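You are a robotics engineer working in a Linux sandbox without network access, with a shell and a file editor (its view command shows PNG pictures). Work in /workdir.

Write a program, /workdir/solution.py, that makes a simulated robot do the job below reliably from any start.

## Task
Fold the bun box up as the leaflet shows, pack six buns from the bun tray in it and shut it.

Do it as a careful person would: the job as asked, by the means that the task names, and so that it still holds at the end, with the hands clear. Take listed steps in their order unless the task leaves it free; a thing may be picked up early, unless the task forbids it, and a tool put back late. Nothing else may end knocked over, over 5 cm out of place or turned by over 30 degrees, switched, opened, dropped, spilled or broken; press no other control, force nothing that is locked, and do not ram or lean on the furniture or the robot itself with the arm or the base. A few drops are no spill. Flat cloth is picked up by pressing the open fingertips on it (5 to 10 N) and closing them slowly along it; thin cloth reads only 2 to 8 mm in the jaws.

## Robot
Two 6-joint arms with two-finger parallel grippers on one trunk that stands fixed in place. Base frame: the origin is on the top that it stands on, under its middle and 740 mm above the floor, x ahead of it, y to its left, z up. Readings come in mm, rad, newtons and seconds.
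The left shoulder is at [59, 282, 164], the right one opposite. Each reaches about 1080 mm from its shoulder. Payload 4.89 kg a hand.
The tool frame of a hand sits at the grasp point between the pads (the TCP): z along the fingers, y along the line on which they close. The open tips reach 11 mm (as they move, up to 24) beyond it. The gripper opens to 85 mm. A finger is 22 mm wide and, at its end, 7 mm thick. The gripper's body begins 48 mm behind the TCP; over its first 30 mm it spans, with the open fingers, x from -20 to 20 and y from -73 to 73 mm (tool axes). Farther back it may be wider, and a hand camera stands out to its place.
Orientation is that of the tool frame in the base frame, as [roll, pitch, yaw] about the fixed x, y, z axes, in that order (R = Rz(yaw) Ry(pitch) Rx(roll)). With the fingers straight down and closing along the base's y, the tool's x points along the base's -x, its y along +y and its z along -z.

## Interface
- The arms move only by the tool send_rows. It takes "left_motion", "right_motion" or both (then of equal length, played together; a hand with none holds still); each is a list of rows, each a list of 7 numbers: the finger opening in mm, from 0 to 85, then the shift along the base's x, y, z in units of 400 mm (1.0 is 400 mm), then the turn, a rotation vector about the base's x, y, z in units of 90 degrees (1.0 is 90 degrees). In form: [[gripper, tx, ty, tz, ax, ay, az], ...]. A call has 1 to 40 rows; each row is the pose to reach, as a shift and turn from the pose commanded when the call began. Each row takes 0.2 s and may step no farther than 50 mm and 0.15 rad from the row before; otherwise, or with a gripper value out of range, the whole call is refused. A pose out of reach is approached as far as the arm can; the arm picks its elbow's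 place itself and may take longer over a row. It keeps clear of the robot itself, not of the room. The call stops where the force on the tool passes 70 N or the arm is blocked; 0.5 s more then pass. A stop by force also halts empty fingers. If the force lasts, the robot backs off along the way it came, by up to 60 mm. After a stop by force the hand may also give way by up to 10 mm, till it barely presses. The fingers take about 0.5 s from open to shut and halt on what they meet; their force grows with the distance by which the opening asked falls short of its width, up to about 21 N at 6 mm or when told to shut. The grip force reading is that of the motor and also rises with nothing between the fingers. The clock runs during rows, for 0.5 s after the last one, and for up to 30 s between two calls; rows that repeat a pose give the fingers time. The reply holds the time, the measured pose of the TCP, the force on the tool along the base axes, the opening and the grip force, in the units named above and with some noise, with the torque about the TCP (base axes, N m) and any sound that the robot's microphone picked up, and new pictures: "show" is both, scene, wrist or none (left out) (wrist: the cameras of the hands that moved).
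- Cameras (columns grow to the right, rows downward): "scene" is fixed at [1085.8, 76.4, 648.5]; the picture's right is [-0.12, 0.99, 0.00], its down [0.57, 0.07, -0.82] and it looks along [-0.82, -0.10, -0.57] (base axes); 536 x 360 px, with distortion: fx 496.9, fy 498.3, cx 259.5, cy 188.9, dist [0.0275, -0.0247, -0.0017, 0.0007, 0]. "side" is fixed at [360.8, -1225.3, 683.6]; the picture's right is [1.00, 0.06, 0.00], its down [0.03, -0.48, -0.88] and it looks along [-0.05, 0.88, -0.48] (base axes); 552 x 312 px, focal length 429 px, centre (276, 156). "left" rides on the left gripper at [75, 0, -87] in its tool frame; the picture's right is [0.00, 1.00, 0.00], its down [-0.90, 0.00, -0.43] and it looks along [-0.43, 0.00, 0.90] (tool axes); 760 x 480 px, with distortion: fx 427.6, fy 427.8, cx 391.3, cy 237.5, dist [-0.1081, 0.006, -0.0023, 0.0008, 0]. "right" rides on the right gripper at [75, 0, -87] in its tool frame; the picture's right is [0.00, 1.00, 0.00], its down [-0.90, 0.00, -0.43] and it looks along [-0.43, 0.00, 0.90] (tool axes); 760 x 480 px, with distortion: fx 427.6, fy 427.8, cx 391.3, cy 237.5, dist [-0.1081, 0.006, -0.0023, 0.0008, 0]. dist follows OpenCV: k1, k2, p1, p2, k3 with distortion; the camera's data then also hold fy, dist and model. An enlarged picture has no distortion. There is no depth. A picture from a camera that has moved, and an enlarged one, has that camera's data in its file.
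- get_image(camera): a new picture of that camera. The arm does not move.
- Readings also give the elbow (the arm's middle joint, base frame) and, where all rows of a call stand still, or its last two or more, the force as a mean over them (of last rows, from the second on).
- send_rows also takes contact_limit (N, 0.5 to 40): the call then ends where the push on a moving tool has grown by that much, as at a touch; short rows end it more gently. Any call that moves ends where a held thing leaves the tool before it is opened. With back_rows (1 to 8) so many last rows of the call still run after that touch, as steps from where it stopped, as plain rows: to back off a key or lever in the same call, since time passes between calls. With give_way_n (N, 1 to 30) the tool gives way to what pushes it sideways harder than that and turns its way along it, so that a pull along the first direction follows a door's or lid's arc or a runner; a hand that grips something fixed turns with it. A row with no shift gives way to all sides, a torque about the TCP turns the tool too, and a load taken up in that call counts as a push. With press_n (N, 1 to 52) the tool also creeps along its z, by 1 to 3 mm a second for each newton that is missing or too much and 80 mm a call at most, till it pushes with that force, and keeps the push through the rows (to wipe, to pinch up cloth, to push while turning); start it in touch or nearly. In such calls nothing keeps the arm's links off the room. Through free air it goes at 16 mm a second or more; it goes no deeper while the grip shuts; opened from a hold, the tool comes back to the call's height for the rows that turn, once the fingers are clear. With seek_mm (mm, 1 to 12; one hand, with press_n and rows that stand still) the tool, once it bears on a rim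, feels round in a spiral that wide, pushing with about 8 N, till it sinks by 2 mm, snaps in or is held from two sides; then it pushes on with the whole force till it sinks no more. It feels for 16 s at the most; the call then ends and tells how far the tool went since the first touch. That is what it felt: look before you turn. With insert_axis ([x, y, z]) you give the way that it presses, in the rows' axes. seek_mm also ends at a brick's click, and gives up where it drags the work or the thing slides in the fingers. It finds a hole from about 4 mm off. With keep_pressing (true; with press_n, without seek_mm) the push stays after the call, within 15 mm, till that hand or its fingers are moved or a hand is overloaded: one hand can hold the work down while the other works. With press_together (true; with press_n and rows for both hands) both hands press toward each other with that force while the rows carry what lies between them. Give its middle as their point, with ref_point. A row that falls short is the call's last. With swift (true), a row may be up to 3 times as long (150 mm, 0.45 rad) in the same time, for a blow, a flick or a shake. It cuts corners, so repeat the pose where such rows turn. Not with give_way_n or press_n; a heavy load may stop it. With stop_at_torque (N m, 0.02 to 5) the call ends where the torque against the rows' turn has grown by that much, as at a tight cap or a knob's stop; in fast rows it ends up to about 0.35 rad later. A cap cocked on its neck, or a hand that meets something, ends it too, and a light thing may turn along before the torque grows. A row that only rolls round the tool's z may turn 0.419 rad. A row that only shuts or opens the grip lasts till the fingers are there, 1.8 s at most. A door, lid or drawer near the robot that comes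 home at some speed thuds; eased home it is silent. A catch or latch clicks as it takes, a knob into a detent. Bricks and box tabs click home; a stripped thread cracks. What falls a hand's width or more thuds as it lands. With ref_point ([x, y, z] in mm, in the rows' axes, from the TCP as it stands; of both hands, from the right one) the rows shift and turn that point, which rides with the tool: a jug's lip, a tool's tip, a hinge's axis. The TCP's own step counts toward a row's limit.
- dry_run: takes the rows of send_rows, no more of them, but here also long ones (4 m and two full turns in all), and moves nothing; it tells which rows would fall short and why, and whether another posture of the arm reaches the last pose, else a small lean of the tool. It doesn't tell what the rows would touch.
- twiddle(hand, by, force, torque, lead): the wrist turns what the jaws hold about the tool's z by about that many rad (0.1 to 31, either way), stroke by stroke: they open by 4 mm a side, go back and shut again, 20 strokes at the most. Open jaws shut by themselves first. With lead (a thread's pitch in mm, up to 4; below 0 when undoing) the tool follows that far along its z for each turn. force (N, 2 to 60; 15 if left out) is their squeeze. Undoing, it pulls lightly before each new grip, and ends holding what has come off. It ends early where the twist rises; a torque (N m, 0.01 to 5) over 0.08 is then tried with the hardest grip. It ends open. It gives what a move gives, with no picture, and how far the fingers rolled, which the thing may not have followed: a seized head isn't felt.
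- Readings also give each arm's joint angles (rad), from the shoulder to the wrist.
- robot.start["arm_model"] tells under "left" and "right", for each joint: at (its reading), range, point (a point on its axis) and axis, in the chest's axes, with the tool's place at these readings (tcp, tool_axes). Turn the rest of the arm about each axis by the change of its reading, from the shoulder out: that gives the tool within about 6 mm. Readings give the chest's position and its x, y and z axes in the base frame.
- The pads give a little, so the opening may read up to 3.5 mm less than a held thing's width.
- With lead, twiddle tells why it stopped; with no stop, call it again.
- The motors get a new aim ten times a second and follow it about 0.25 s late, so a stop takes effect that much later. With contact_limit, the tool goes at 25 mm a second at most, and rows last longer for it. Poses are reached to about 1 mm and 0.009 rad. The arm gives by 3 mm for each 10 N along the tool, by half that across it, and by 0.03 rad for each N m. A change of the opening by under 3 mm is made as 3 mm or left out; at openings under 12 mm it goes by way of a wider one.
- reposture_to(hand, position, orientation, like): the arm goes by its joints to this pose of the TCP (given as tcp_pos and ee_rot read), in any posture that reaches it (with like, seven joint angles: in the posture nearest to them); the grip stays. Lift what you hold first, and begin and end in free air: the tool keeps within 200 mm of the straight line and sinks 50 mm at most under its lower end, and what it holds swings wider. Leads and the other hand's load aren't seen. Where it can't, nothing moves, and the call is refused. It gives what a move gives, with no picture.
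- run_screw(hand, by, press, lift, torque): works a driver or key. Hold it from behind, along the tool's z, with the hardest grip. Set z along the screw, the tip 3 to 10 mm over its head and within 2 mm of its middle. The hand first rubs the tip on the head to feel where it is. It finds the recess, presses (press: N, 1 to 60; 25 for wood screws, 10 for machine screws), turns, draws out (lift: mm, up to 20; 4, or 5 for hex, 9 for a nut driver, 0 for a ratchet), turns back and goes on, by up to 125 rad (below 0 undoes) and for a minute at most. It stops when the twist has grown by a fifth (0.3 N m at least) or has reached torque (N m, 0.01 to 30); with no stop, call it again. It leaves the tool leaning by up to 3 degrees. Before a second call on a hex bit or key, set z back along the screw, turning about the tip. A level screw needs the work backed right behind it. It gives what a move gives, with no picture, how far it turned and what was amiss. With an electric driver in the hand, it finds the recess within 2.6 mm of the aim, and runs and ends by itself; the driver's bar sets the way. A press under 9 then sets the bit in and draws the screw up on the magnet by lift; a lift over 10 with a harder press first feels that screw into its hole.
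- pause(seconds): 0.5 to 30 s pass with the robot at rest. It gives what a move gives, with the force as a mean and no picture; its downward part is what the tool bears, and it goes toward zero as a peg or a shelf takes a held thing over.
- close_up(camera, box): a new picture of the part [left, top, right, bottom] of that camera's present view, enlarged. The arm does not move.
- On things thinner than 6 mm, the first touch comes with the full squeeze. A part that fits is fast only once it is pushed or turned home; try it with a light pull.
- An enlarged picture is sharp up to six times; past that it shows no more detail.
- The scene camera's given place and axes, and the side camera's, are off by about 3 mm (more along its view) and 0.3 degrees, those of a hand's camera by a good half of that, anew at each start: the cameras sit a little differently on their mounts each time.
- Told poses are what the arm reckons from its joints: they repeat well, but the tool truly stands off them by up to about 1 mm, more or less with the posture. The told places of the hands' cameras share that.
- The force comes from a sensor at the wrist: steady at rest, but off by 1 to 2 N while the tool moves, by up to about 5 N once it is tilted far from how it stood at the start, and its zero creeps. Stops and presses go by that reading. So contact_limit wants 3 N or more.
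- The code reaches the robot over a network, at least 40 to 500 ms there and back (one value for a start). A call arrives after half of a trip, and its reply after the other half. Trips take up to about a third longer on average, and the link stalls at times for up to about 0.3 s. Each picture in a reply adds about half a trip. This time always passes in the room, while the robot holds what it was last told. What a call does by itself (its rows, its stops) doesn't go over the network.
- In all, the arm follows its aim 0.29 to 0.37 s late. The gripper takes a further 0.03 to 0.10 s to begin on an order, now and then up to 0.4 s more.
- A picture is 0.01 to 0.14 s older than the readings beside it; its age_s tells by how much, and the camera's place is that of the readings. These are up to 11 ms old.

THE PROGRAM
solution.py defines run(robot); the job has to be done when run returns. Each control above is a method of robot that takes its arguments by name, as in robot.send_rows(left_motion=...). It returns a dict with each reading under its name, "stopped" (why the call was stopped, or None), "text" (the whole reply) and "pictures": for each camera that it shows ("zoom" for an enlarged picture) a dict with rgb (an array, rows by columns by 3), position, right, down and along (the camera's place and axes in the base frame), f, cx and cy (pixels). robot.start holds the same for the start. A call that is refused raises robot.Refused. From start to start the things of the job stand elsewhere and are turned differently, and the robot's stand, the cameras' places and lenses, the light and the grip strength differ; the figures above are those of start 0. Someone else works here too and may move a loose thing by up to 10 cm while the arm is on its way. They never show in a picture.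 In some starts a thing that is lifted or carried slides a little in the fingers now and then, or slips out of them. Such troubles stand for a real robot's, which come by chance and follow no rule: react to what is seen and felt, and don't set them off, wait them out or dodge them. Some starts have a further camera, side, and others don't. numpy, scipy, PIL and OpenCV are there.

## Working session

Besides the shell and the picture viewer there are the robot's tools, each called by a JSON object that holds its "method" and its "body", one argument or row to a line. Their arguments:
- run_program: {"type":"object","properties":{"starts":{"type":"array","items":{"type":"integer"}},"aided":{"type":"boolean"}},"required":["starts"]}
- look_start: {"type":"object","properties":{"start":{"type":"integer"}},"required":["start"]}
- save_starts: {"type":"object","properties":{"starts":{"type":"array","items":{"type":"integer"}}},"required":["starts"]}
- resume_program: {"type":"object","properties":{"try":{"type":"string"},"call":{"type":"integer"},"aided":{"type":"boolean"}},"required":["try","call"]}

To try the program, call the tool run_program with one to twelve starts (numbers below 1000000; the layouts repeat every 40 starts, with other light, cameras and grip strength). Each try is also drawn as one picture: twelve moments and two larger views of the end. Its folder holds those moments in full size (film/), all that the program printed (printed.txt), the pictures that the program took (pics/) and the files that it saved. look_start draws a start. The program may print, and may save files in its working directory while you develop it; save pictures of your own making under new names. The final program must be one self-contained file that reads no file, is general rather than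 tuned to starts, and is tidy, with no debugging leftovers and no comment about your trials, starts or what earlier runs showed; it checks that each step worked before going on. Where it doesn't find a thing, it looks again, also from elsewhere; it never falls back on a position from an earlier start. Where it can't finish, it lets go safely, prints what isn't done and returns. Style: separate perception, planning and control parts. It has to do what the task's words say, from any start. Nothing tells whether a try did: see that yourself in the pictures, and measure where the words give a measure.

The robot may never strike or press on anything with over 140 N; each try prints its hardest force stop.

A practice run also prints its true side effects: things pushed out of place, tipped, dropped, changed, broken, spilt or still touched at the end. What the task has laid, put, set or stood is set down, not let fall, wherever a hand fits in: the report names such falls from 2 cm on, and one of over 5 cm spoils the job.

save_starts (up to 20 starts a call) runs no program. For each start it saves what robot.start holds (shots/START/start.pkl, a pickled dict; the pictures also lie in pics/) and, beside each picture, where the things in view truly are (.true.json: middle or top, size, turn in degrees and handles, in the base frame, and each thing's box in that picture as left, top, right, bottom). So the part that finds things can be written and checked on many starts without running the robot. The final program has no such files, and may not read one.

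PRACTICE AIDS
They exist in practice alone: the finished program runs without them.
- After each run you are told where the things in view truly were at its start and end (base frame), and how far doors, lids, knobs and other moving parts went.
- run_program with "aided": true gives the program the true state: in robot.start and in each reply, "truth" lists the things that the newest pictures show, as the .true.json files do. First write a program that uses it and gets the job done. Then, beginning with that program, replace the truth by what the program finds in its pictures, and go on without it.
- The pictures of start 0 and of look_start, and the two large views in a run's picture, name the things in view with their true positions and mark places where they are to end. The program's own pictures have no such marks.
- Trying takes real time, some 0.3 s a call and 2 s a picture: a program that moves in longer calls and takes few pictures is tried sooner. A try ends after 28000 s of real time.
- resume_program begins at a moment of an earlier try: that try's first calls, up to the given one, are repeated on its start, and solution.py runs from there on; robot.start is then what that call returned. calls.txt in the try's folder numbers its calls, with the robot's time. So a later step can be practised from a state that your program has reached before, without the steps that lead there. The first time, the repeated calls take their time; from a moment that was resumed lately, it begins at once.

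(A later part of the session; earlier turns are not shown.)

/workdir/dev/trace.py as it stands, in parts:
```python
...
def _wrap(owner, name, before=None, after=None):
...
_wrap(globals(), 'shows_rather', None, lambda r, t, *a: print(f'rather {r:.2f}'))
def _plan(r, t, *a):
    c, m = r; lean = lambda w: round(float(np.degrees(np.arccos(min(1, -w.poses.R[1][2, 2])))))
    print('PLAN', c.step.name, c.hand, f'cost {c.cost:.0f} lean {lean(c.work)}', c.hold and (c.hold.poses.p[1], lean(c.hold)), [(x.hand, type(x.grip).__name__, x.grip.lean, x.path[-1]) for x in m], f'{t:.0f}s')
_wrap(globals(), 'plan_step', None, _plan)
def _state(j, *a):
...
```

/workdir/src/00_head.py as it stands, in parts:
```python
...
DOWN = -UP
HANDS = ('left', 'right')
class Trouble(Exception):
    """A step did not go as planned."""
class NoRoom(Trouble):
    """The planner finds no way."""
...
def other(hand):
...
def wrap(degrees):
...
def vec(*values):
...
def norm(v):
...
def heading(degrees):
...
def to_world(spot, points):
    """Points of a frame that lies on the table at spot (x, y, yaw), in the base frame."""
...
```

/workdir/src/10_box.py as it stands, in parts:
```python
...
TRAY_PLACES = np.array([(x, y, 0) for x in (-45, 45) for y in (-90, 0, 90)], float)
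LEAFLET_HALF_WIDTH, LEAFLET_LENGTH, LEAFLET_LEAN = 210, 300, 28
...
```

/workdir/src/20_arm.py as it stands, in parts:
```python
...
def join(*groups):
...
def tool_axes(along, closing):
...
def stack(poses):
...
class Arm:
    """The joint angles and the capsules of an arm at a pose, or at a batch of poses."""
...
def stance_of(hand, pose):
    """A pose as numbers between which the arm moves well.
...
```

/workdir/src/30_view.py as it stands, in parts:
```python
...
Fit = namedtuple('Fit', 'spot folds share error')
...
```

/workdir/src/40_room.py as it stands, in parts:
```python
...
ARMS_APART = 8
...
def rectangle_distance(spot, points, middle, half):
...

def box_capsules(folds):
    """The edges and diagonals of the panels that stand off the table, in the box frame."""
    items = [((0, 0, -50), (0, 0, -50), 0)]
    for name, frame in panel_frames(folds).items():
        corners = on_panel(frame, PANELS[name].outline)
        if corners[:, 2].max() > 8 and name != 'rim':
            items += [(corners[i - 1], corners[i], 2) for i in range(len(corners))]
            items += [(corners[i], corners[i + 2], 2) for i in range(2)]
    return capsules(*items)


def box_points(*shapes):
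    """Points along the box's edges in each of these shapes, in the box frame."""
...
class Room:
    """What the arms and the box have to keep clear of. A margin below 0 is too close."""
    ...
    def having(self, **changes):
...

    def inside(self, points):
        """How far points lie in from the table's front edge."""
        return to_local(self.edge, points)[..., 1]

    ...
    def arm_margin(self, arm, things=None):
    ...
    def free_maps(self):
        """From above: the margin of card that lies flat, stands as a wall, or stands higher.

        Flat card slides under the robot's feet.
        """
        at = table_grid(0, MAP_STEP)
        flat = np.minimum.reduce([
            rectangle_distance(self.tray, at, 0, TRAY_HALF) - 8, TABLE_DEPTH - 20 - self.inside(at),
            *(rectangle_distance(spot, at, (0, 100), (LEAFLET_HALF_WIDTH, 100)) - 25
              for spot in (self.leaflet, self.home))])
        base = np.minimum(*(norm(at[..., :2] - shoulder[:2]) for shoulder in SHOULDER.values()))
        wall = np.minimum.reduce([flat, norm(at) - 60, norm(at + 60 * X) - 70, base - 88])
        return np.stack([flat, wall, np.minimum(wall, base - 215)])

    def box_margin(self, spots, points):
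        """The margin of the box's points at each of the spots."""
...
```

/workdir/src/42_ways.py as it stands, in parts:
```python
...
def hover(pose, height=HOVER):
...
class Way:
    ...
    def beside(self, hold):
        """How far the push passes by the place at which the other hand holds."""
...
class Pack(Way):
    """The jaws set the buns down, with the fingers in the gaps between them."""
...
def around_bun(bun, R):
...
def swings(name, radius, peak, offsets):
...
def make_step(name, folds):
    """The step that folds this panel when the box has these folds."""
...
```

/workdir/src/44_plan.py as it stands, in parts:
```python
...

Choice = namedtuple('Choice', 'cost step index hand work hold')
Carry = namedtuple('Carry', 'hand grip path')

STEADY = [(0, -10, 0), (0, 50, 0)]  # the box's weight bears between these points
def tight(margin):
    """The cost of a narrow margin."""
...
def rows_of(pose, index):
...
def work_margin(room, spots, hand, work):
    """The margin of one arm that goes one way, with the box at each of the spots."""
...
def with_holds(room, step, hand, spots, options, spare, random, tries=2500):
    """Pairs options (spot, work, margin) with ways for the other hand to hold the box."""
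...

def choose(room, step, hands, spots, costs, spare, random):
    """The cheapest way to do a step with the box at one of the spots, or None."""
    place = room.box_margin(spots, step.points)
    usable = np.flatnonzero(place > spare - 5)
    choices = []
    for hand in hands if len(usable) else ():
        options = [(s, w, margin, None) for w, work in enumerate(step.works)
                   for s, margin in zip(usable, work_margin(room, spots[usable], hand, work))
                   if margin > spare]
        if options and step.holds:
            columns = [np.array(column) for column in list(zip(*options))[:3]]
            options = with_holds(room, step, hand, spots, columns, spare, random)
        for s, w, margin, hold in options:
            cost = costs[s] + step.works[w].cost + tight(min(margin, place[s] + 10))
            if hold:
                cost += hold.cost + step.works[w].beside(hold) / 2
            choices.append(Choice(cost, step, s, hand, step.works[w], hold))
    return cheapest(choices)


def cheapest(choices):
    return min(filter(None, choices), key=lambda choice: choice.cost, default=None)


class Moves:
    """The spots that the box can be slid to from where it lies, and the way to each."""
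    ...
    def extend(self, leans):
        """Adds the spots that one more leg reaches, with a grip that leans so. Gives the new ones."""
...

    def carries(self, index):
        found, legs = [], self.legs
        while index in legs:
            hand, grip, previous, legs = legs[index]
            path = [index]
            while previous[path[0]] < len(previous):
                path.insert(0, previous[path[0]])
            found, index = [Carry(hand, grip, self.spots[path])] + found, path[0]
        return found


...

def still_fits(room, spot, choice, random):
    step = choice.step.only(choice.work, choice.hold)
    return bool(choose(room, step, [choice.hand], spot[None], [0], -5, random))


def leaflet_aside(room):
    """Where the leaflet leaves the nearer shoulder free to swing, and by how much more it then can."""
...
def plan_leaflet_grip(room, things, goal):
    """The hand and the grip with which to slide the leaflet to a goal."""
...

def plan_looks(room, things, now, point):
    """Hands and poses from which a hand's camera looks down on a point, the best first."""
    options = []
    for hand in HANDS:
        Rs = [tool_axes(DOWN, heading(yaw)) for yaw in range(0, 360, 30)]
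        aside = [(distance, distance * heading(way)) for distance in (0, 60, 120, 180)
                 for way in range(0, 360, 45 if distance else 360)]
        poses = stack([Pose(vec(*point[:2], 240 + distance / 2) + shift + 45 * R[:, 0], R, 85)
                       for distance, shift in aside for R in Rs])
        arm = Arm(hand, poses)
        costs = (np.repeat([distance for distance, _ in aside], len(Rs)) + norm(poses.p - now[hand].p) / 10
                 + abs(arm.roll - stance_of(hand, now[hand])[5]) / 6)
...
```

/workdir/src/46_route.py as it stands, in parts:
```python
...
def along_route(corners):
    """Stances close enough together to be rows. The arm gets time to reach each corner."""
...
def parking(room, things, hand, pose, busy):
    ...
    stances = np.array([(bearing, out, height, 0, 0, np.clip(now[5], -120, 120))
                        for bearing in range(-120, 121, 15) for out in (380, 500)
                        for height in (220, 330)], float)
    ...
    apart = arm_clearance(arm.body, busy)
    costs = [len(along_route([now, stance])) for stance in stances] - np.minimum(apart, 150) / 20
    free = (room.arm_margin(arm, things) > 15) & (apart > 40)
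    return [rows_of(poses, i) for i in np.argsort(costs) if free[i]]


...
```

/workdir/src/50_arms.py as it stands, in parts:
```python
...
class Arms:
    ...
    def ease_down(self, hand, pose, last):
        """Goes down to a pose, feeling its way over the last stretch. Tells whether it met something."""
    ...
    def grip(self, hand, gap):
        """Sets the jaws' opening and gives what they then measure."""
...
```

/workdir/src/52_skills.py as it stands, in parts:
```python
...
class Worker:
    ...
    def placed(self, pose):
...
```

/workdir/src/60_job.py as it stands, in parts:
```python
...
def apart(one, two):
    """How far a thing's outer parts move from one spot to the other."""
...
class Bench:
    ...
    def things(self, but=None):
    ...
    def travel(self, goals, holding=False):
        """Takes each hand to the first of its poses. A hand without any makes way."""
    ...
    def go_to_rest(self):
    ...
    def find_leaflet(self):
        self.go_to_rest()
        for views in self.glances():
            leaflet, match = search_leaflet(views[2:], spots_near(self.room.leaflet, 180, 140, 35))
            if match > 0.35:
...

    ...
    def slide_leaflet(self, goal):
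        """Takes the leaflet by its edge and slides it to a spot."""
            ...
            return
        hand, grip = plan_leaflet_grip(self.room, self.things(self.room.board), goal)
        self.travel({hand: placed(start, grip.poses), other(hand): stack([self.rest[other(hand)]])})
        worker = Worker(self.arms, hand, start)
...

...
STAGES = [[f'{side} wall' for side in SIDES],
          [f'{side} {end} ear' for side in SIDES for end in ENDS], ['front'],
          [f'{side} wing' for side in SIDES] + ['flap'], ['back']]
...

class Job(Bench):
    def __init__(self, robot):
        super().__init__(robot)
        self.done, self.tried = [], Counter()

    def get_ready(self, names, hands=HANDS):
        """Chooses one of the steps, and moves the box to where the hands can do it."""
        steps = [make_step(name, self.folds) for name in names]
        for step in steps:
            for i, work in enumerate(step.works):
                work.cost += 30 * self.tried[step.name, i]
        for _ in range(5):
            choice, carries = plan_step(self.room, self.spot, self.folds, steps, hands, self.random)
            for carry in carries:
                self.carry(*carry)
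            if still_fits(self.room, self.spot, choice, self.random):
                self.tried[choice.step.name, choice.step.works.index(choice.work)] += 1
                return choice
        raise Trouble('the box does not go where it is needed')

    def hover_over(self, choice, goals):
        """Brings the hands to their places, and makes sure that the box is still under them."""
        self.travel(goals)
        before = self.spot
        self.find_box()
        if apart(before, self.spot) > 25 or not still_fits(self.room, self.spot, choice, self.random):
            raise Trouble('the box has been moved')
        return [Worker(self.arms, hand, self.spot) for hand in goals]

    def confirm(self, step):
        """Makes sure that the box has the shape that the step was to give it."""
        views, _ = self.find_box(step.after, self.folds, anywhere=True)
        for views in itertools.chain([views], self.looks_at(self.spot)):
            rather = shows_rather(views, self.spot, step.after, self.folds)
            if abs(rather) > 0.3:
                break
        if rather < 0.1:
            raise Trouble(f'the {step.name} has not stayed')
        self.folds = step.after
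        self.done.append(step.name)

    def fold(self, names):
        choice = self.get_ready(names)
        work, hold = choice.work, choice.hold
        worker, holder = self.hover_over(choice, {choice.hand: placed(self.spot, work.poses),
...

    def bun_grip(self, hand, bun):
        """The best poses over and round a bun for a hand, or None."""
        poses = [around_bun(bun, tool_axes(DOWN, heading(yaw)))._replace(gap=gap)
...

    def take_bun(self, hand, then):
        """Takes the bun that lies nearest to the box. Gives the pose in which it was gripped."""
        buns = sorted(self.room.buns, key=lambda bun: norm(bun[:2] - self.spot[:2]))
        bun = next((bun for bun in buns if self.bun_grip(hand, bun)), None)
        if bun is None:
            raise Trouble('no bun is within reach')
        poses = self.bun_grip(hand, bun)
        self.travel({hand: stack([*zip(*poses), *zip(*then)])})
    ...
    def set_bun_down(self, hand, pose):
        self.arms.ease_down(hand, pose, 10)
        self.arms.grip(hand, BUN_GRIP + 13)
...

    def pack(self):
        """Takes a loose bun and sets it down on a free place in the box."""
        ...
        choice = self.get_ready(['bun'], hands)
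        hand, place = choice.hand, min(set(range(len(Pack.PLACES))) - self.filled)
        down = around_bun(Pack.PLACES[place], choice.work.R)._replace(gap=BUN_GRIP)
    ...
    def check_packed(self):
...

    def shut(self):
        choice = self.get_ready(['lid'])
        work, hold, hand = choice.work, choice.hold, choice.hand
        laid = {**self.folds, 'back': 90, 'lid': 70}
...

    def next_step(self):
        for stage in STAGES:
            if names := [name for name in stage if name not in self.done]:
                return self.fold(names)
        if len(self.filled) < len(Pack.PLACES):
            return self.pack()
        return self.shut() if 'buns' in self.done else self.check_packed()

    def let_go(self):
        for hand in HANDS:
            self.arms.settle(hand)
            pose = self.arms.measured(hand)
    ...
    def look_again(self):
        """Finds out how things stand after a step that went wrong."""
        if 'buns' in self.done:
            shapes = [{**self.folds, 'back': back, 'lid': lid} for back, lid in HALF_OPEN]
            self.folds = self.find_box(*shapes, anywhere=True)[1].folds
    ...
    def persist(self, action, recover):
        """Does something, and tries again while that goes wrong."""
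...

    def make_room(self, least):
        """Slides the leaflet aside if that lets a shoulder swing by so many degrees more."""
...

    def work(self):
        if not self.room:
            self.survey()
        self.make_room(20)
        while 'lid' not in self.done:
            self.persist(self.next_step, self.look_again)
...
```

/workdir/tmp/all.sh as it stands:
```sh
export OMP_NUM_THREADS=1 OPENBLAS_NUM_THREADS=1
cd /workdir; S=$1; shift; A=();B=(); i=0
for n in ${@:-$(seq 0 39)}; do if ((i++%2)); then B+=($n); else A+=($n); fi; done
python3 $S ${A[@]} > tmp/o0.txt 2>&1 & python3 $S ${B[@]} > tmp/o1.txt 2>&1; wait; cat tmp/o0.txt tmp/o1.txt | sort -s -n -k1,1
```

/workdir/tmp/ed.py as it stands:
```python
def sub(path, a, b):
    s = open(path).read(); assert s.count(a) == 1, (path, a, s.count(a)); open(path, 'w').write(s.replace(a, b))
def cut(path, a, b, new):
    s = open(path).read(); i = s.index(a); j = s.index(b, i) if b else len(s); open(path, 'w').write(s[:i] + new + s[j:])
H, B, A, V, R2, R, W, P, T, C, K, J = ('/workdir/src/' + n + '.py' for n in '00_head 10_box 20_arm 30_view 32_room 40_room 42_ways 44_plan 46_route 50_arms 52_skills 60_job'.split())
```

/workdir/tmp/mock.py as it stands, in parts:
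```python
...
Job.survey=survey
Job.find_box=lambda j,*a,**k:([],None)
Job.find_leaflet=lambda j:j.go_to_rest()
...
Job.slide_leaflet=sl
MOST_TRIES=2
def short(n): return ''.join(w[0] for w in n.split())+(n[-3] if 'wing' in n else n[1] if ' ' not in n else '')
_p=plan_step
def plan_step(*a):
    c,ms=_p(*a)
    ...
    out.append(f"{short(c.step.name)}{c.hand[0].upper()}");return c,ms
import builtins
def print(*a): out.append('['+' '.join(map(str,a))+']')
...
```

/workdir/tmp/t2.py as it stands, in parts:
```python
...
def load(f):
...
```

```bash
cd /workdir/tmp && cp -r ../src ../tmp/src_bak_054 && python3 - <<'E'
from ed import *
# ---- parking with less room
sub(T,"for bearing in range(-120, 121, 15)","for bearing in range(-135, 136, 15)")
sub(T,"""    costs = [len(along_route([now, stance])) for stance in stances] - np.minimum(apart, 150) / 20
    free = (room.arm_margin(arm, things) > 15) & (apart > 40)
""","""    costs = ([len(along_route([now, stance])) for stance in stances] - np.minimum(apart, 150) / 20
             + tight(apart - 20))
    free = (room.arm_margin(arm, things) > 15) & (apart > ARMS_APART + room.caution)
""")
# ---- whole-job planner
cut(P,'def plan_step(','def still_fits','''def without(stages, name, hand):
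    """The stages that are left once a hand has done all it can of the tasks of this name."""
    first = tuple(task for task in stages[0] if task.name != name or hand not in task.hands)
    return (first,) * bool(first) + stages[1:]


def cell_of(spot):
    return round(spot[0]), round(spot[1]), round(spot[2]) % 360


class Planner:
    """Finds the order of the tasks, the spot and the hands for each, and the carries between them."""

    def __init__(self, room, tried, random):
        self.room, self.tried, self.random = room, tried, random
        self.dead_ends = set()

    def options(self, state):
        """Each step that may come next, with a hand to do it."""
        steps = {name: make_step(name, state.folds) for name in dict(state.stages[0])}
        for name, step in steps.items():
            for i, work in enumerate(step.works):
                work.cost += 30 * self.tried[name, i]
        return [(steps[name], hand) for name, hand in
                sorted({(task.name, hand) for task in state.stages[0] for hand in task.hands})]

    def best_at(self, state, options, spots, costs, spare):
        choices = []
        for step, hand in options:
            left = without(state.stages, step.name, hand)
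            allowed = [(left, cell_of(spot)) not in self.dead_ends for spot in spots]
            choices.append(choose(self.room, step, hand, spots[allowed], costs[allowed], spare, self.random))
        return cheapest(choices)

    def next_turn(self, state):
        """The cheapest turn from a state. If there is none, notes a dead end."""
        options, carries = self.options(state), []
        best = self.best_at(state, options, state.spot[None], vec(0), 0)
        if not best or best.cost > 120:
            moves = Moves(self.room, state.spot, state.folds)
            for part in moves.samples(self.random, lambda: best):
                choice = self.best_at(state, options, moves.spots[part], moves.costs[part], 5)
                if choice and (not best or choice.cost < best.cost):
                    best, carries = choice, moves.carries(choice.spot)
            if not best:
                self.dead_ends |= {(state.stages, cell_of(spot))
                                   for spot in moves.spots[np.isfinite(moves.costs)]}
                return None
        return Turn(carries, best, State(best.spot, best.step.after,
                                         without(state.stages, best.step.name, best.hand)))

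    def plan(self, start):
        """The turns that do the whole job; where there is no room for that, as many as there is for."""
        turns, longest, setbacks = [], [], 0
        while setbacks < 8:
            state = turns[-1].then if turns else start
            if not state.stages:
                break
            if following := self.next_turn(state):
                turns = turns + [following]
                longest = max(longest, turns, key=len)
            else:
                turns, setbacks = turns[:-1], setbacks + (1 if turns else 4)
        return longest if setbacks >= 8 else turns


''')
cut(P,'def choose(','def cheapest','''def choose(room, step, hand, spots, costs, spare, random):
    """The cheapest way for a hand to do a step with the box at one of the spots, or None."""
    place = room.box_margin(spots, step.points)
    usable = np.flatnonzero(place > spare - 5)
    options = [(s, w, margin, None) for w, work in enumerate(step.works) if len(usable)
               for s, margin in zip(usable, work_margin(room, spots[usable], hand, work))
               if margin > spare]
    if options and step.holds:
        columns = [np.array(column) for column in list(zip(*options))[:3]]
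        options = with_holds(room, step, hand, spots, columns, spare, random)
    choices = []
    for s, w, margin, hold in options:
        cost = costs[s] + step.works[w].cost + tight(min(margin, place[s] + 10))
        if hold:
            cost += hold.cost + step.works[w].beside(hold) / 2
        choices.append(Choice(cost, step, spots[s], hand, step.works[w], hold))
    return cheapest(choices)


''')
sub(P,"""Choice = namedtuple('Choice', 'cost step index hand work hold')
Carry = namedtuple('Carry', 'hand grip path')
""","""Task = namedtuple('Task', 'name hands')
State = namedtuple('State', 'spot folds stages')  # within a stage, the tasks may come in any order
Choice = namedtuple('Choice', 'cost step spot hand work hold')
Carry = namedtuple('Carry', 'hand grip path')
Turn = namedtuple('Turn', 'carries choice then')
""")
sub(P,"""    def carries(self, index):
        found, legs = [], self.legs
""","""    def samples(self, random, best):
        \"\"\"Batches of ever costlier spots, for as long as they may beat the best choice so far.\"\"\"
        for leans in ([0], [0, -25, 25], [0, -25, 25]):
            order = self.extend(leans)
            order = order[random.random(len(order)) < 250 / np.arange(1, len(order) + 1) ** 0.8]
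            for part in np.array_split(order, 1 + len(order) // 150):
                if len(part) and not (best() and best().cost < self.costs[part[0]] + 40):
                    yield part
            if best():
                return

    def carries(self, spot):
        found, legs, index = [], self.legs, norm(self.spots - spot).argmin()
""")
sub(P,"choose(room, step, [choice.hand], spot[None]","choose(room, step, choice.hand, spot[None]")
sub(P,"def plan_looks(",'''def plan_bun_grip(room, things, hand, bun, roll=0):
    """The best poses over and round a bun for a hand whose last joint stands at `roll`, or None."""
    poses = [around_bun(bun, tool_axes(DOWN, heading(yaw)))._replace(gap=gap)
             for yaw in range(0, 360, 15) for gap in (70, 60)]
    both = stack([stack([hover(pose, 125), pose]) for pose in poses])
    arm = Arm(hand, both)
    margin = room.arm_margin(arm, things).min(1)
    costs = tight(margin) - 2 * both.gap[:, 1] + abs(arm.roll[:, 1] - roll) / 10
    costs[margin < 0] = np.inf
    return rows_of(both, costs.argmin()) if costs.min() < np.inf else None


def plan_looks(''')
E
cat > /workdir/tmp/p2.py <<'E'
# planner only: whole job without and with the leaflet aside
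import sys,glob,pickle,time
for f in sorted(glob.glob('/workdir/src/*.py')): exec(compile(open(f).read(),f,'exec'),globals())
W=pickle.load(open('/workdir/tmp/worlds.pkl','rb'))
def short(n): return ''.join(w[0] for w in n.split())+(n[-3] if 'wing' in n else n[1] if ' ' not in n else '')
for n in map(int,sys.argv[1:]):
    w=W[n];room=Room(w['edge'],w['leaflet'],w['tray'],list(to_world(w['tray'],TRAY_PLACES)))
    goal,gain=leaflet_aside(room)
    for r in [room]+[room.having(leaflet=goal)]*int(gain>8):
        t=time.time()
        buns=tuple({Task('bun',tuple(h for h in HANDS if plan_bun_grip(r,r.things(b),h,b))) for b in r.buns})
        stages=tuple(tuple(Task(x,HANDS) for x in s) for s in STAGES)+(buns,(Task('lid',HANDS),))
        p=Planner(r,Counter(),np.random.default_rng(0));T=p.plan(State(vec(*w['box']),{},stages))
        ok=T and not T[-1].then.stages
        s=' '.join(''.join(f">{m.hand[0]}{'t' if m.grip.lean else ''}" for m in x.carries)+short(x.choice.step.name)+x.choice.hand[0].upper() for x in T)
        print(n,'aside' if r is not room else f'gain{gain:.0f}','OK' if ok else 'FAIL',f'cost {sum(x.choice.cost for x in T):.0f} carries {sum(len(x.carries) for x in T)} dead {len({d[0] for d in p.dead_ends})}',[''.join(h[0] for h in b.hands) for b in buns],s,T and np.round(T[-1].then.spot).tolist(),f'{time.time()-t:.0f}s',flush=True)
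E
cd /workdir && timeout 550 bash tmp/all.sh tmp/p2.py 13 20 | cut -c1-250
```

```text
13 gain0 OK cost 1577 carries 8 dead 0 ['lr'] >lrwL >llwR rbeL rfeL >llfeR >llbeL frL >llwiL >lflR >lrwiR >lbaR buL liL [164.0, -154.0, 251.0] 36s
20 gain0 OK cost 2765 carries 12 dead 1 ['lr'] >lrwL >llwR >rtrbeR >rrfeL >rlfeL >rlbeL >rfrR >rflR >rlwiL >rrwiR >rbaL buL >lliR [160.0, -188.0, 261.0] 49s
```

```bash
cd /workdir && cp -r src tmp/src_p2 && sed -i "s#/workdir/src/\*.py#/workdir/tmp/src_p2/*.py#" tmp/p2.py && (nohup bash tmp/all.sh tmp/p2.py > tmp/p2.out 2>&1 &)
```

```text
(no output)
```

```bash
cd /workdir/tmp && python3 - <<'E'
from ed import *
cut(J,'class Job(Bench):','    def hover_over(','''class Job(Bench):
    def __init__(self, robot):
        super().__init__(robot)
        self.done, self.plan, self.tried = [], [], Counter()
        self.may_slide = True

    def bun_grip(self, hand, bun):
        return plan_bun_grip(self.room, self.things(bun), hand, bun, stance_of(hand, self.arms.aim[hand])[5])

    def stages(self):
        """The tasks that are left."""
        stages = [[Task(name, HANDS) for name in stage if name not in self.done] for stage in STAGES]
        if len(self.filled) < len(Pack.PLACES):
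            reach = {tuple(hand for hand in HANDS if self.bun_grip(hand, bun)) for bun in self.room.buns}
            if not any(reach):
                raise Trouble('no bun is within reach')
            stages.append([Task('bun', hands) for hands in sorted(reach) if hands])
        return tuple(tuple(stage) for stage in [*stages, [Task('lid', HANDS)]] if stage)

    def make_plan(self):
        """Plans the rest of the job. The leaflet is slid aside only if there is no room otherwise."""
        plan = Planner(self.room, self.tried, self.random).plan(State(self.spot, self.folds, self.stages()))
        if self.may_slide and (not plan or plan[-1].then.stages):
            goal, gain = leaflet_aside(self.room)
            if gain > 8 and self.room.having(leaflet=goal).box_margin(self.spot[None], box_points(self.folds)) > 0:
                self.may_slide = False
                self.persist(lambda: self.slide_leaflet(goal), self.find_leaflet)
                return self.make_plan()
        if not plan:
            raise NoRoom('there is no room for the next step')
        return plan

    def get_ready(self):
        """Gives the way to do the next step, once the box lies where the hands can do it."""
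        stages = self.stages()
        while self.plan and without(stages, self.plan[0].choice.step.name, self.plan[0].choice.hand) == stages:
            del self.plan[0]
        for _ in range(5):
            self.plan = self.plan or self.make_plan()
            carries, choice, then = self.plan[0]
            self.plan[0] = Turn([], choice, then)
            for carry in carries:
                if apart(self.spot, carry.path[0]) < 25:
                    self.carry(*carry)
            if apart(self.spot, choice.spot) < 40 and still_fits(self.room, self.spot, choice, self.random):
                return choice
            self.plan = []
        raise Trouble('the box does not go where it is needed')

''')
sub(J,"""    def fold(self, names):
        choice = self.get_ready(names)
        work, hold""","""    def fold(self, choice):
        work, hold""")
cut(J,'''    def bun_grip(self, hand, bun):
        """The best''','    def take_bun','')
cut(J,'    def pack(self):','        hand, place = choice.hand','''    def pack(self, choice):
        """Takes a loose bun and sets it down on a free place in the box."""
''')
sub(J,"""    def shut(self):
        choice = self.get_ready(['lid'])
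""","""    def shut(self, choice):
""")
cut(J,'    def next_step(self):','    def let_go(self):','''    def next_step(self):
        if len(self.filled) == len(Pack.PLACES) and 'buns' not in self.done:
            return self.check_packed()
        choice = self.get_ready()
        try:
            {'bun': self.pack, 'lid': self.shut}.get(choice.step.name, self.fold)(choice)
        except Trouble:
            self.tried[choice.step.name, choice.step.works.index(choice.work)] += 1
            raise

''')
sub(J,"""        \"\"\"Finds out how things stand after a step that went wrong.\"\"\"
""","""        \"\"\"Finds out how things stand after a step that went wrong.\"\"\"
        self.plan = []
""")
cut(J,'    def make_room(','    def work(','')
sub(J,"        self.make_room(20)\n","")
sub(J,"self.travel({hand: placed(start, grip.poses), other(hand): stack([self.rest[other(hand)]])})","self.travel({hand: stack([*zip(*placed(start, grip.poses)), *zip(*placed(goal, grip.poses))])})")
sub(J,"""        buns = sorted(self.room.buns, key=lambda bun: norm(bun[:2] - self.spot[:2]))
        bun = next((bun for bun in buns if self.bun_grip(hand, bun)), None)
        if bun is None:
            raise Trouble('no bun is within reach')
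""","""        bun = min((bun for bun in self.room.buns if self.bun_grip(hand, bun)),
                  key=lambda bun: norm(bun[:2] - self.spot[:2]))
""")
sub(J,"self.arms.ease_down(hand, pose, 10)","self.arms.ease_down(hand, pose, 15)")
sub('../dev/trace.py',"""def _plan(r, t, *a):
    c, m = r; lean""","""def _plans(r, t, *a): print('PLANNED', len(r), r and not r[-1].then.stages, f'cost {sum(x.choice.cost for x in r):.0f} {t:.0f}s')
_wrap(Planner, 'plan', None, _plans)
_wrap(Job, 'carry', lambda j, hand, grip, path: print('CARRY', hand, type(grip).__name__, grip.lean, path[0], path[-1]))
def _plan(c, t, *a):
    lean""")
sub('../dev/trace.py',"[(x.hand, type(x.grip).__name__, x.grip.lean, x.path[-1]) for x in m], f'{t:.0f}s')","c.spot)")
sub('../dev/trace.py',"_wrap(globals(), 'plan_step', None, _plan)","_wrap(Job, 'get_ready', None, _plan)")
cut('mock.py','_p=plan_step','import builtins','''_c=Job.carry
def carry(j,hand,grip,path): out.append(f">{hand[0]}{'t' if grip.lean else ''}({path[-1][0]:.0f},{path[-1][1]:.0f},{wrap(path[-1][2]):.0f})");_c(j,hand,grip,path)
Job.carry=carry
_r=Job.get_ready
def ready(j):
    c=_r(j);out.append(f"{short(c.step.name)}{c.hand[0].upper()}");return c
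Job.get_ready=ready
_m=Job.make_plan
Job.make_plan=lambda j:(out.append('P'),_m(j))[1]
''')
sub('mock.py','Job.find_box=lambda j,*a,**k:([],None)','Job.find_box=lambda j,*a,**k:([],Fit(j.spot,j.folds,1,1))')
sub('mock.py','MOST_TRIES=2','MOST_TRIES=3')
sub('../sum',"""k=len(re.findall(r"\\('(?:left|right)'",t))""","k=0")
sub('../sum',"        elif re.match('Trying","        elif t.startswith('CARRY'): out.append(('','>'+t[6]))\n        elif t.startswith('LGRIP'): out.append((c,'LEAF'))\n        elif re.match('Trying|Giving|Not tid")
sub('../sum',"f'{n}' if '!' in n","f'{n}' if '!' in n or not c")
E
cd ..; sleep 500; cat tmp/o0.txt tmp/o1.txt | sort -s -n -k1,1 | cut -c1-230
```

```text
0 gain76 FAIL cost 0 carries 0 dead 1 ['lr', 'r']  [] 4s
0 aside OK cost 1682 carries 10 dead 0 ['lr'] rwR >llwR rbeL >lrfeR >llbeR >llfeL frR >lflR >lrwiL >llwiR >lbaR >lbuL >lliR [288.0, -158.0, 48.0] 38s
1 gain71 FAIL cost 0 carries 0 dead 1 ['r']  [] 3s
1 aside OK cost 3285 carries 13 dead 2 ['lr', 'r'] >lrwL >llwR >rtrbeR >rlfeL >rrfeR >rlbeL >rfrR >rflR lwiL >rrwiR >r>rbaR >rbuR >rliR [-215.0, -235.0, 307.0] 68s
2 gain0 OK cost 643 carries 3 dead 0 ['lr', 'r'] lwR rwL lfeL rbeL rfeL >llbeR frL rwiL lwiR flR >lbaR buL buR >lliL [398.0, -159.0, 77.0] 24s
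3 gain32 OK cost 2346 carries 10 dead 0 ['lr'] >rlwR >rrwL >rrfeR >rrbeR >rlfeR >rlbeR >rfrR rwiL >rlwiR >rflR >rbaR buR liR [256.0, -134.0, 214.0] 41s
3 aside OK cost 1362 carries 7 dead 0 ['lr'] rwL >llwR rfeL >llbeR >lrbeL >llfeR >lfrR flL >rlwiL rwiR >rbaL buL liR [106.0, -184.0, -86.0] 34s
4 gain34 OK cost 1743 carries 7 dead 0 ['lr'] lwR >rrwL rfeR >rlfeR rbeL >rlbeR >rfrR >rlwiL rwiR >rflR baL buR >rliR [188.0, -69.0, 246.0] 31s
4 aside OK cost 1768 carries 9 dead 0 ['lr'] rwL lwR rfeL >lrbeL >llfeL >llbeR >lfrR >lrwiL lwiR >lflL >lbaR >lbuL >lliR [263.0, -144.0, 61.0] 36s
5 gain49 FAIL cost 0 carries 0 dead 1 ['lr', 'r']  [] 3s
5 aside OK cost 1520 carries 8 dead 0 ['lr'] rwL >llwR >lrfeL lbeR >lrbeL >llfeR >lfrR flL >rlwiL >rrwiR >rbaL buL liR [143.0, -178.0, -94.0] 40s
6 gain0 OK cost 511 carries 2 dead 0 ['lr', 'r'] lwR rwL lfeL rbeL rfeL >llbeR frL flR rwiL lwiR baR buL buR >lliL [360.0, -70.0, 96.0] 18s
7 gain88 FAIL cost 0 carries 0 dead 1 ['r']  [] 5s
7 aside OK cost 1158 carries 7 dead 0 ['lr'] rwL >llwR rfeL rbeL >llbeL >llfeL frL lwiR rwiL >lflR >lbaR >lbuL >lliL [300.0, -105.0, 87.0] 28s
8 gain0 OK cost 609 carries 3 dead 0 ['lr', 'r'] lwR rwL lfeR rbeL rfeL >llbeR frL rwiL lwiR >lflL >lbaR buL buR liL [426.0, -104.0, 85.0] 26s
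9 gain44 FAIL cost 0 carries 0 dead 1 ['lr']  [] 6s
9 aside OK cost 1945 carries 10 dead 0 ['lr'] rwL >llwR rfeL >lrbeL >llfeL >llbeR >lfrR >lrwiL lwiR >lflR >lbaR >rbuR >rliR [-241.0, -231.0, -59.0] 51s
10 gain0 OK cost 1675 carries 8 dead 0 ['lr', 'r'] rwL >rlwR rfeL >llbeR rbeL >llfeR >rfrR flL >rrwiR >rlwiL >rbaR buL >lbuR liR [168.0, -101.0, -117.0] 33s
11 gain54 FAIL cost 0 carries 0 dead 1 ['lr', 'r']  [] 4s
11 aside OK cost 1523 carries 7 dead 0 ['lr'] rwL >llwR >llbeR rfeL >lrbeL >rlfeR >rfrR flL >rlwiL rwiR >rbaR buL liR [210.0, -200.0, -115.0] 37s
12 gain52 FAIL cost 0 carries 0 dead 1 ['lr', 'r']  [] 3s
12 aside OK cost 1587 carries 8 dead 0 ['lr', 'r'] rwL >llwR >lrfeR >lrbeL >llfeL >llbeR frL rwiL lwiR flR >lbaR >lbuL buR >lliL [259.0, -126.0, 83.0] 32s
13 gain0 OK cost 1577 carries 8 dead 0 ['lr'] >lrwL >llwR rbeL rfeL >llfeR >llbeL frL >llwiL >lflR >lrwiR >lbaR buL liL [164.0, -154.0, 251.0] 38s
14 gain54 FAIL cost 0 carries 0 dead 1 ['lr', 'r']  [] 3s
14 aside OK cost 2272 carries 9 dead 0 ['lr'] rwL >llwR rfeL rbeL >llfeR >llbeR >lfrR rwiL >llwiR >lflL >lbaR >rbuR >rliR [-322.0, -260.0, 253.0] 38s
15 gain0 OK cost 1715 carries 8 dead 0 ['lr'] >lrwL >rlwR rbeL >llbeR rfeL >llfeR frR >rflL >rlwiL >rrwiR >rbaL buL liR [142.0, -194.0, -93.0] 41s
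16 gain42 FAIL cost 0 carries 0 dead 1 ['lr', 'r']  [] 6s
16 aside OK cost 2310 carries 11 dead 0 ['lr'] rwL >llwR lbeR >lrfeL >llfeR >lrbeL >lfrR >lflR >llwiR >lrwiR >lbaR >lbuR >rliR [-257.0, -211.0, -62.0] 51s
17 gain0 OK cost 996 carries 5 dead 0 ['lr', 'r'] rwL >llwR lfeL rbeL rfeL >llbeR frL rwiL lwiR >lflR baR >lbuL buR >lliL [304.0, -75.0, 93.0] 27s
18 gain0 OK cost 916 carries 4 dead 0 ['lr', 'r'] lwR rwL lfeL rfeL >lrbeL >llbeL frL rwiR lwiR >lflR >lbaR buL buR liL [407.0, -122.0, 83.0] 30s
19 gain44 FAIL cost 0 carries 0 dead 1 ['lr']  [] 5s
19 aside OK cost 1581 carries 9 dead 0 ['lr'] rwL >llwR >lrfeL >lrbeL >llfeL >llbeR frL rwiL >lflR lwiR >lbaR >lbuL >lliR [260.0, -158.0, 57.0] 42s
20 gain0 OK cost 2765 carries 12 dead 1 ['lr'] >lrwL >llwR >rtrbeR >rrfeL >rlfeL >rlbeL >rfrR >rflR >rlwiL >rrwiR >rbaL buL >lliR [160.0, -188.0, 261.0] 53s
21 gain0 OK cost 1082 carries 5 dead 0 ['lr'] rwL lwR rbeL rfeL >llbeR >llfeR frR rwiL lwiR >lflR baR >lbuL >lliR [292.0, -105.0, 69.0] 28s
22 gain0 OK cost 540 carries 2 dead 0 ['l'] lwR rwL lbeR lfeL >lrfeL >lrbeR frR lwiR flR rwiL baR buL liL [386.0, 109.0, 116.0] 25s
23 gain46 OK cost 1809 carries 8 dead 0 ['lr'] >rlwR >rrwR lfeR lbeR rbeR >rrfeR >rfrR lwiR rwiL >lflR >rbaR >rbuR >rliR [348.0, -80.0, 60.0] 33s
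24 gain90 FAIL cost 0 carries 0 dead 1 ['r']  [] 5s
24 aside OK cost 1041 carries 4 dead 0 ['lr', 'r'] rwL lwR rbeL lbeR rfeL >llfeR frR flL >rlwiL rwiR >rbaL buL >lbuR liL [235.0, -115.0, -88.0] 25s
26 gain0 OK cost 1578 carries 7 dead 0 ['lr'] >lrwL >llwR rbeL lbeR >lrfeL >llfeR frR flL >rlwiL rwiR >rbaL buL >lliR [210.0, -184.0, -111.0] 33s
28 gain62 FAIL cost 0 carries 0 dead 1 ['lr', 'r']  [] 4s
```

```bash
cd /workdir && sleep 200; cat tmp/p2.out | awk '$1>=25' | cut -c1-220; pgrep -f p2.py
```

```text
10494
10498
10500
```

```bash
cd /workdir && sleep 120; cat tmp/o0.txt tmp/o1.txt | sort -s -n -k1,1| awk '$1>=25' | cut -c1-200; pgrep -f p2.py
```

```text
25 gain0 FAIL cost 0 carries 0 dead 1 ['', 'r']  [] 7s
26 gain0 OK cost 1578 carries 7 dead 0 ['lr'] >lrwL >llwR rbeL lbeR >lrfeL >llfeR frR flL >rlwiL rwiR >rbaL buL >lliR [210.0, -184.0, -111.0] 33s
27 gain0 OK cost 1347 carries 7 dead 0 ['lr'] rwL >llwR rfeL rbeL >llbeR lfeR frR rwiL >llwiR >lflR >lbaR >lbuR >lliR [284.0, -59.0, 64.0] 31s
28 gain62 FAIL cost 0 carries 0 dead 1 ['lr', 'r']  [] 4s
28 aside OK cost 2004 carries 9 dead 0 ['lr'] rwL lwR rbeL >lrfeR >llfeL >llbeR >lfrR >lrwiL lwiR >lflR >lbaR >rbuR >rliR [-309.0, -228.0, 237.0] 40s
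29 gain0 OK cost 671 carries 3 dead 0 ['lr', 'r'] lwR rwL lfeL rfeL >lrbeR >llbeR frL rwiR lwiR flR >lbaR buL buR liL [397.0, -26.0, 104.0] 30s
30 gain0 OK cost 1406 carries 8 dead 0 ['lr'] rwL >llwR rfeL >lrbeL >llbeL >llfeR frL lwiR >lflR rwiL >lbaR >lbuR >lliR [331.0, -84.0, 63.0] 37s
31 gain30 OK cost 2004 carries 8 dead 0 ['lr'] rwL >rlwR rfeR >rrbeR >rlfeR >llbeR frL rwiR flR >llwiR >lbaR >lbuR >rliR [228.0, -190.0, 44.0] 27s
31 aside OK cost 1474 carries 8 dead 0 ['lr'] rwL >llwR >llbeR rfeL >lrbeL >llfeR >rfrR flL >rrwiR >rlwiL >rbaL buL liR [128.0, -190.0, -91.0] 39s
32 gain20 OK cost 2098 carries 8 dead 0 ['lr'] rwL >rlwR >rrfeR rbeL >rlbeR >rlfeR frL flR rwiR >rlwiL >rbaL >rbuL >rliR [183.0, -158.0, 262.0] 40s
32 aside OK cost 1522 carries 7 dead 0 ['lr'] rwL >llwR rfeL >llbeR >lrbeL >llfeR >lfrR flL >rlwiL rwiR >rbaL buL liR [133.0, -183.0, -88.0] 38s
33 gain0 OK cost 1560 carries 6 dead 0 ['lr'] rwL lwR rfeR rbeL >rlbeR >llfeR >lfrR flL >rrwiR >rlwiR >rbaL buL liR [131.0, -188.0, -94.0] 31s
34 gain32 FAIL cost 0 carries 0 dead 1 ['lr']  [] 3s
34 aside OK cost 2328 carries 11 dead 2 ['lr'] rwL >llwR >llbeR >lrfeL >lrbeL >llfeR >lfrR flL >rlwiL >rrwiR >rbaR >rbuR >rliR [-249.0, -229.0, -60.0] 51s
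35 gain0 OK cost 881 carries 4 dead 0 ['lr', 'r'] rwL lwR lfeL rfeL >lrbeL >llbeR frL flR rwiL lwiR >lbaR buL buR >lliL [306.0, -93.0, 89.0] 28s
36 gain0 OK cost 944 carries 4 dead 0 ['lr', 'r'] rwL lwR rfeL lfeR rbeL >llbeR frL lwiR rwiL >lflR baR >lbuL buR >lliL [287.0, -59.0, 97.0] 27s
37 gain0 OK cost 2283 carries 11 dead 0 ['lr', 'l'] >rrwR >rlwL rbeR >lrfeR >rlfeL >rlbeL >rfrR flL >lrwiR >llwiL >rbaR >rbuR >lbuL liL [213.0, 164.0, -153.0] 47s
38 gain72 FAIL cost 0 carries 0 dead 1 ['lr', 'r']  [] 6s
38 aside OK cost 1226 carries 6 dead 0 ['lr'] rwL >llwR lfeL rfeL rbeR >llbeL >lfrR lwiR rwiL >lflR baR >lbuL >lliL [307.0, -87.0, 93.0] 33s
39 gain0 OK cost 1932 carries 10 dead 0 ['lr'] rwL >rlwR rfeR rbeL >rlfeR >rlbeR >rfrL >lflR >lrwiR >llwiR >lbaR >lbuR >lliR [257.0, -108.0, 60.0] 48s
```

```bash
cd /workdir && timeout 550 bash tmp/all.sh tmp/mock.py 7 17 9 20 | cut -c1-450; ./mkd
```

```text
7 P [Trying again: there is no room for the next step.] P [Trying again: there is no room for the next step.] P FAIL there is no room for the next step | 0 calls 0s sim, 24s cpu []
9 P L105 [Trying again: no hand can take the leaflet.] L105 [Trying again: no hand can take the leaflet.] L105 [Trying again: no hand can take the leaflet.] P >r(84,-81,51) lwR >r(359,419,111) rwL rfeL lfeL >l(409,469,121) lbeR >l(484,469,101) rbeL frL rwiL lwiR >l(509,444,51) flL baL buL buL buL buL buL buL >l(609,294,51) liL | 235 calls 761s sim, 69s cpu []
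17 P rwL >l(279,-100,93) lwR lfeL rbeL rfeL >l(329,-50,103) lbeR frL rwiL lwiR >l(354,-25,113) flR baR >l(329,-50,113) buL buL buL buR buR buR >l(304,-75,93) liL | 223 calls 723s sim, 50s cpu ['fold/swing:l:39,-7']
20 P >l(60,-263,41) rwL >l(35,-263,11) lwR >rt(-215,-313,111) rbeR >r(35,-213,86) rfeL >r(-15,-188,126) lfeL >r(60,-113,-149) lbeL >r(-65,-213,-114) frR >r(-65,-213,-94) flR >r(60,-213,-109) lwiL >r(35,-188,-94) rwiR >r(160,-213,-99) baL buL buL buL buL buL buL >l(160,-188,-99) liR | 276 calls 898s sim, 95s cpu []
```

```bash
cd /workdir/tmp && python3 - <<'E'
from ed import *
sub(J,"""            if gain > 8 and self.room.having(leaflet=goal).box_margin(self.spot[None], box_points(self.folds)) > 0:
""","""            if gain > 8 and leaflet_distance(goal, to_world(self.spot, box_points(self.folds))).min() > 0:
""")
sub(R,"""            *(rectangle_distance(spot, at, (0, 100), (LEAFLET_HALF_WIDTH, 100)) - 25
              for spot in (self.leaflet, self.home))])""","""            leaflet_distance(self.leaflet, at) - 25, leaflet_distance(self.home, at) - 25])""")
sub(R,"def box_capsules(","""def leaflet_distance(spot, points):
    return rectangle_distance(spot, points, (0, 100), (LEAFLET_HALF_WIDTH, 100))


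def box_capsules(""")
E
cd ..; timeout 550 bash tmp/all.sh tmp/mock.py 7 1 | cut -c1-450; ./mkd
```

```text
1 P L130 P >l(35,-260,32) rwL >l(10,-285,17) lwR >rt(-215,-310,107) rbeR >r(-90,-235,142) lfeL >r(-15,-185,-153) rfeR >l(160,-185,-118) lbeL >l(185,-185,-113) frR >r(-15,-210,-98) flR lwiL >r(-65,-260,-58) rwiR >r(-290,-285,157) >r(-115,-310,77) baR >r(-240,-285,92) buR buR buR buR buR buR >r(-240,-235,-58) liR L130 | 300 calls 1015s sim, 129s cpu ['go_to_rest/travel:l:88,-456']
7 P L130 P rwL >l(275,-55,32) lwR rfeL rbeL >l(300,-80,37) lbeL >l(300,-55,57) lfeL >l(275,-55,57) frR >l(325,-105,52) lwiR rwiL >l(350,-155,52) flR >l(375,-155,82) baR >l(350,-105,82) buL buL buL buL buL buL >l(300,-105,87) liL L130 | 275 calls 885s sim, 93s cpu []
```

```bash
cd /workdir/tmp && python3 - <<'E'
from ed import *
sub(R,"    def inside(self, points):",'''    def keep_within(self, room):
        """Lets the arms swing only as far as they could in another room as well."""
        self.swings = {hand: np.clip(self.swings[hand], *room.swings[hand]) for hand in HANDS}

    def inside(self, points):''')
sub(J,"""        hand, grip = plan_leaflet_grip(""","""        self.go_to_rest()
        self.room.keep_within(self.room.having(leaflet=goal))
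        hand, grip = plan_leaflet_grip(""")
E
cd ..; timeout 550 bash tmp/all.sh tmp/mock.py 24 1 | cut -c1-20,200-450; ./mkd
```

```text
1 P L130 P >l(35,-260,-58) rwiR >r(-290,-285,157) >r(-115,-310,77) baR >r(-240,-285,92) buR buR buR buR buR buR >r(-240,-235,-58) liR L130 | 305 calls 1028s sim, 126s cpu []
24 P L130 P rwL lwR  68s cpu []
```

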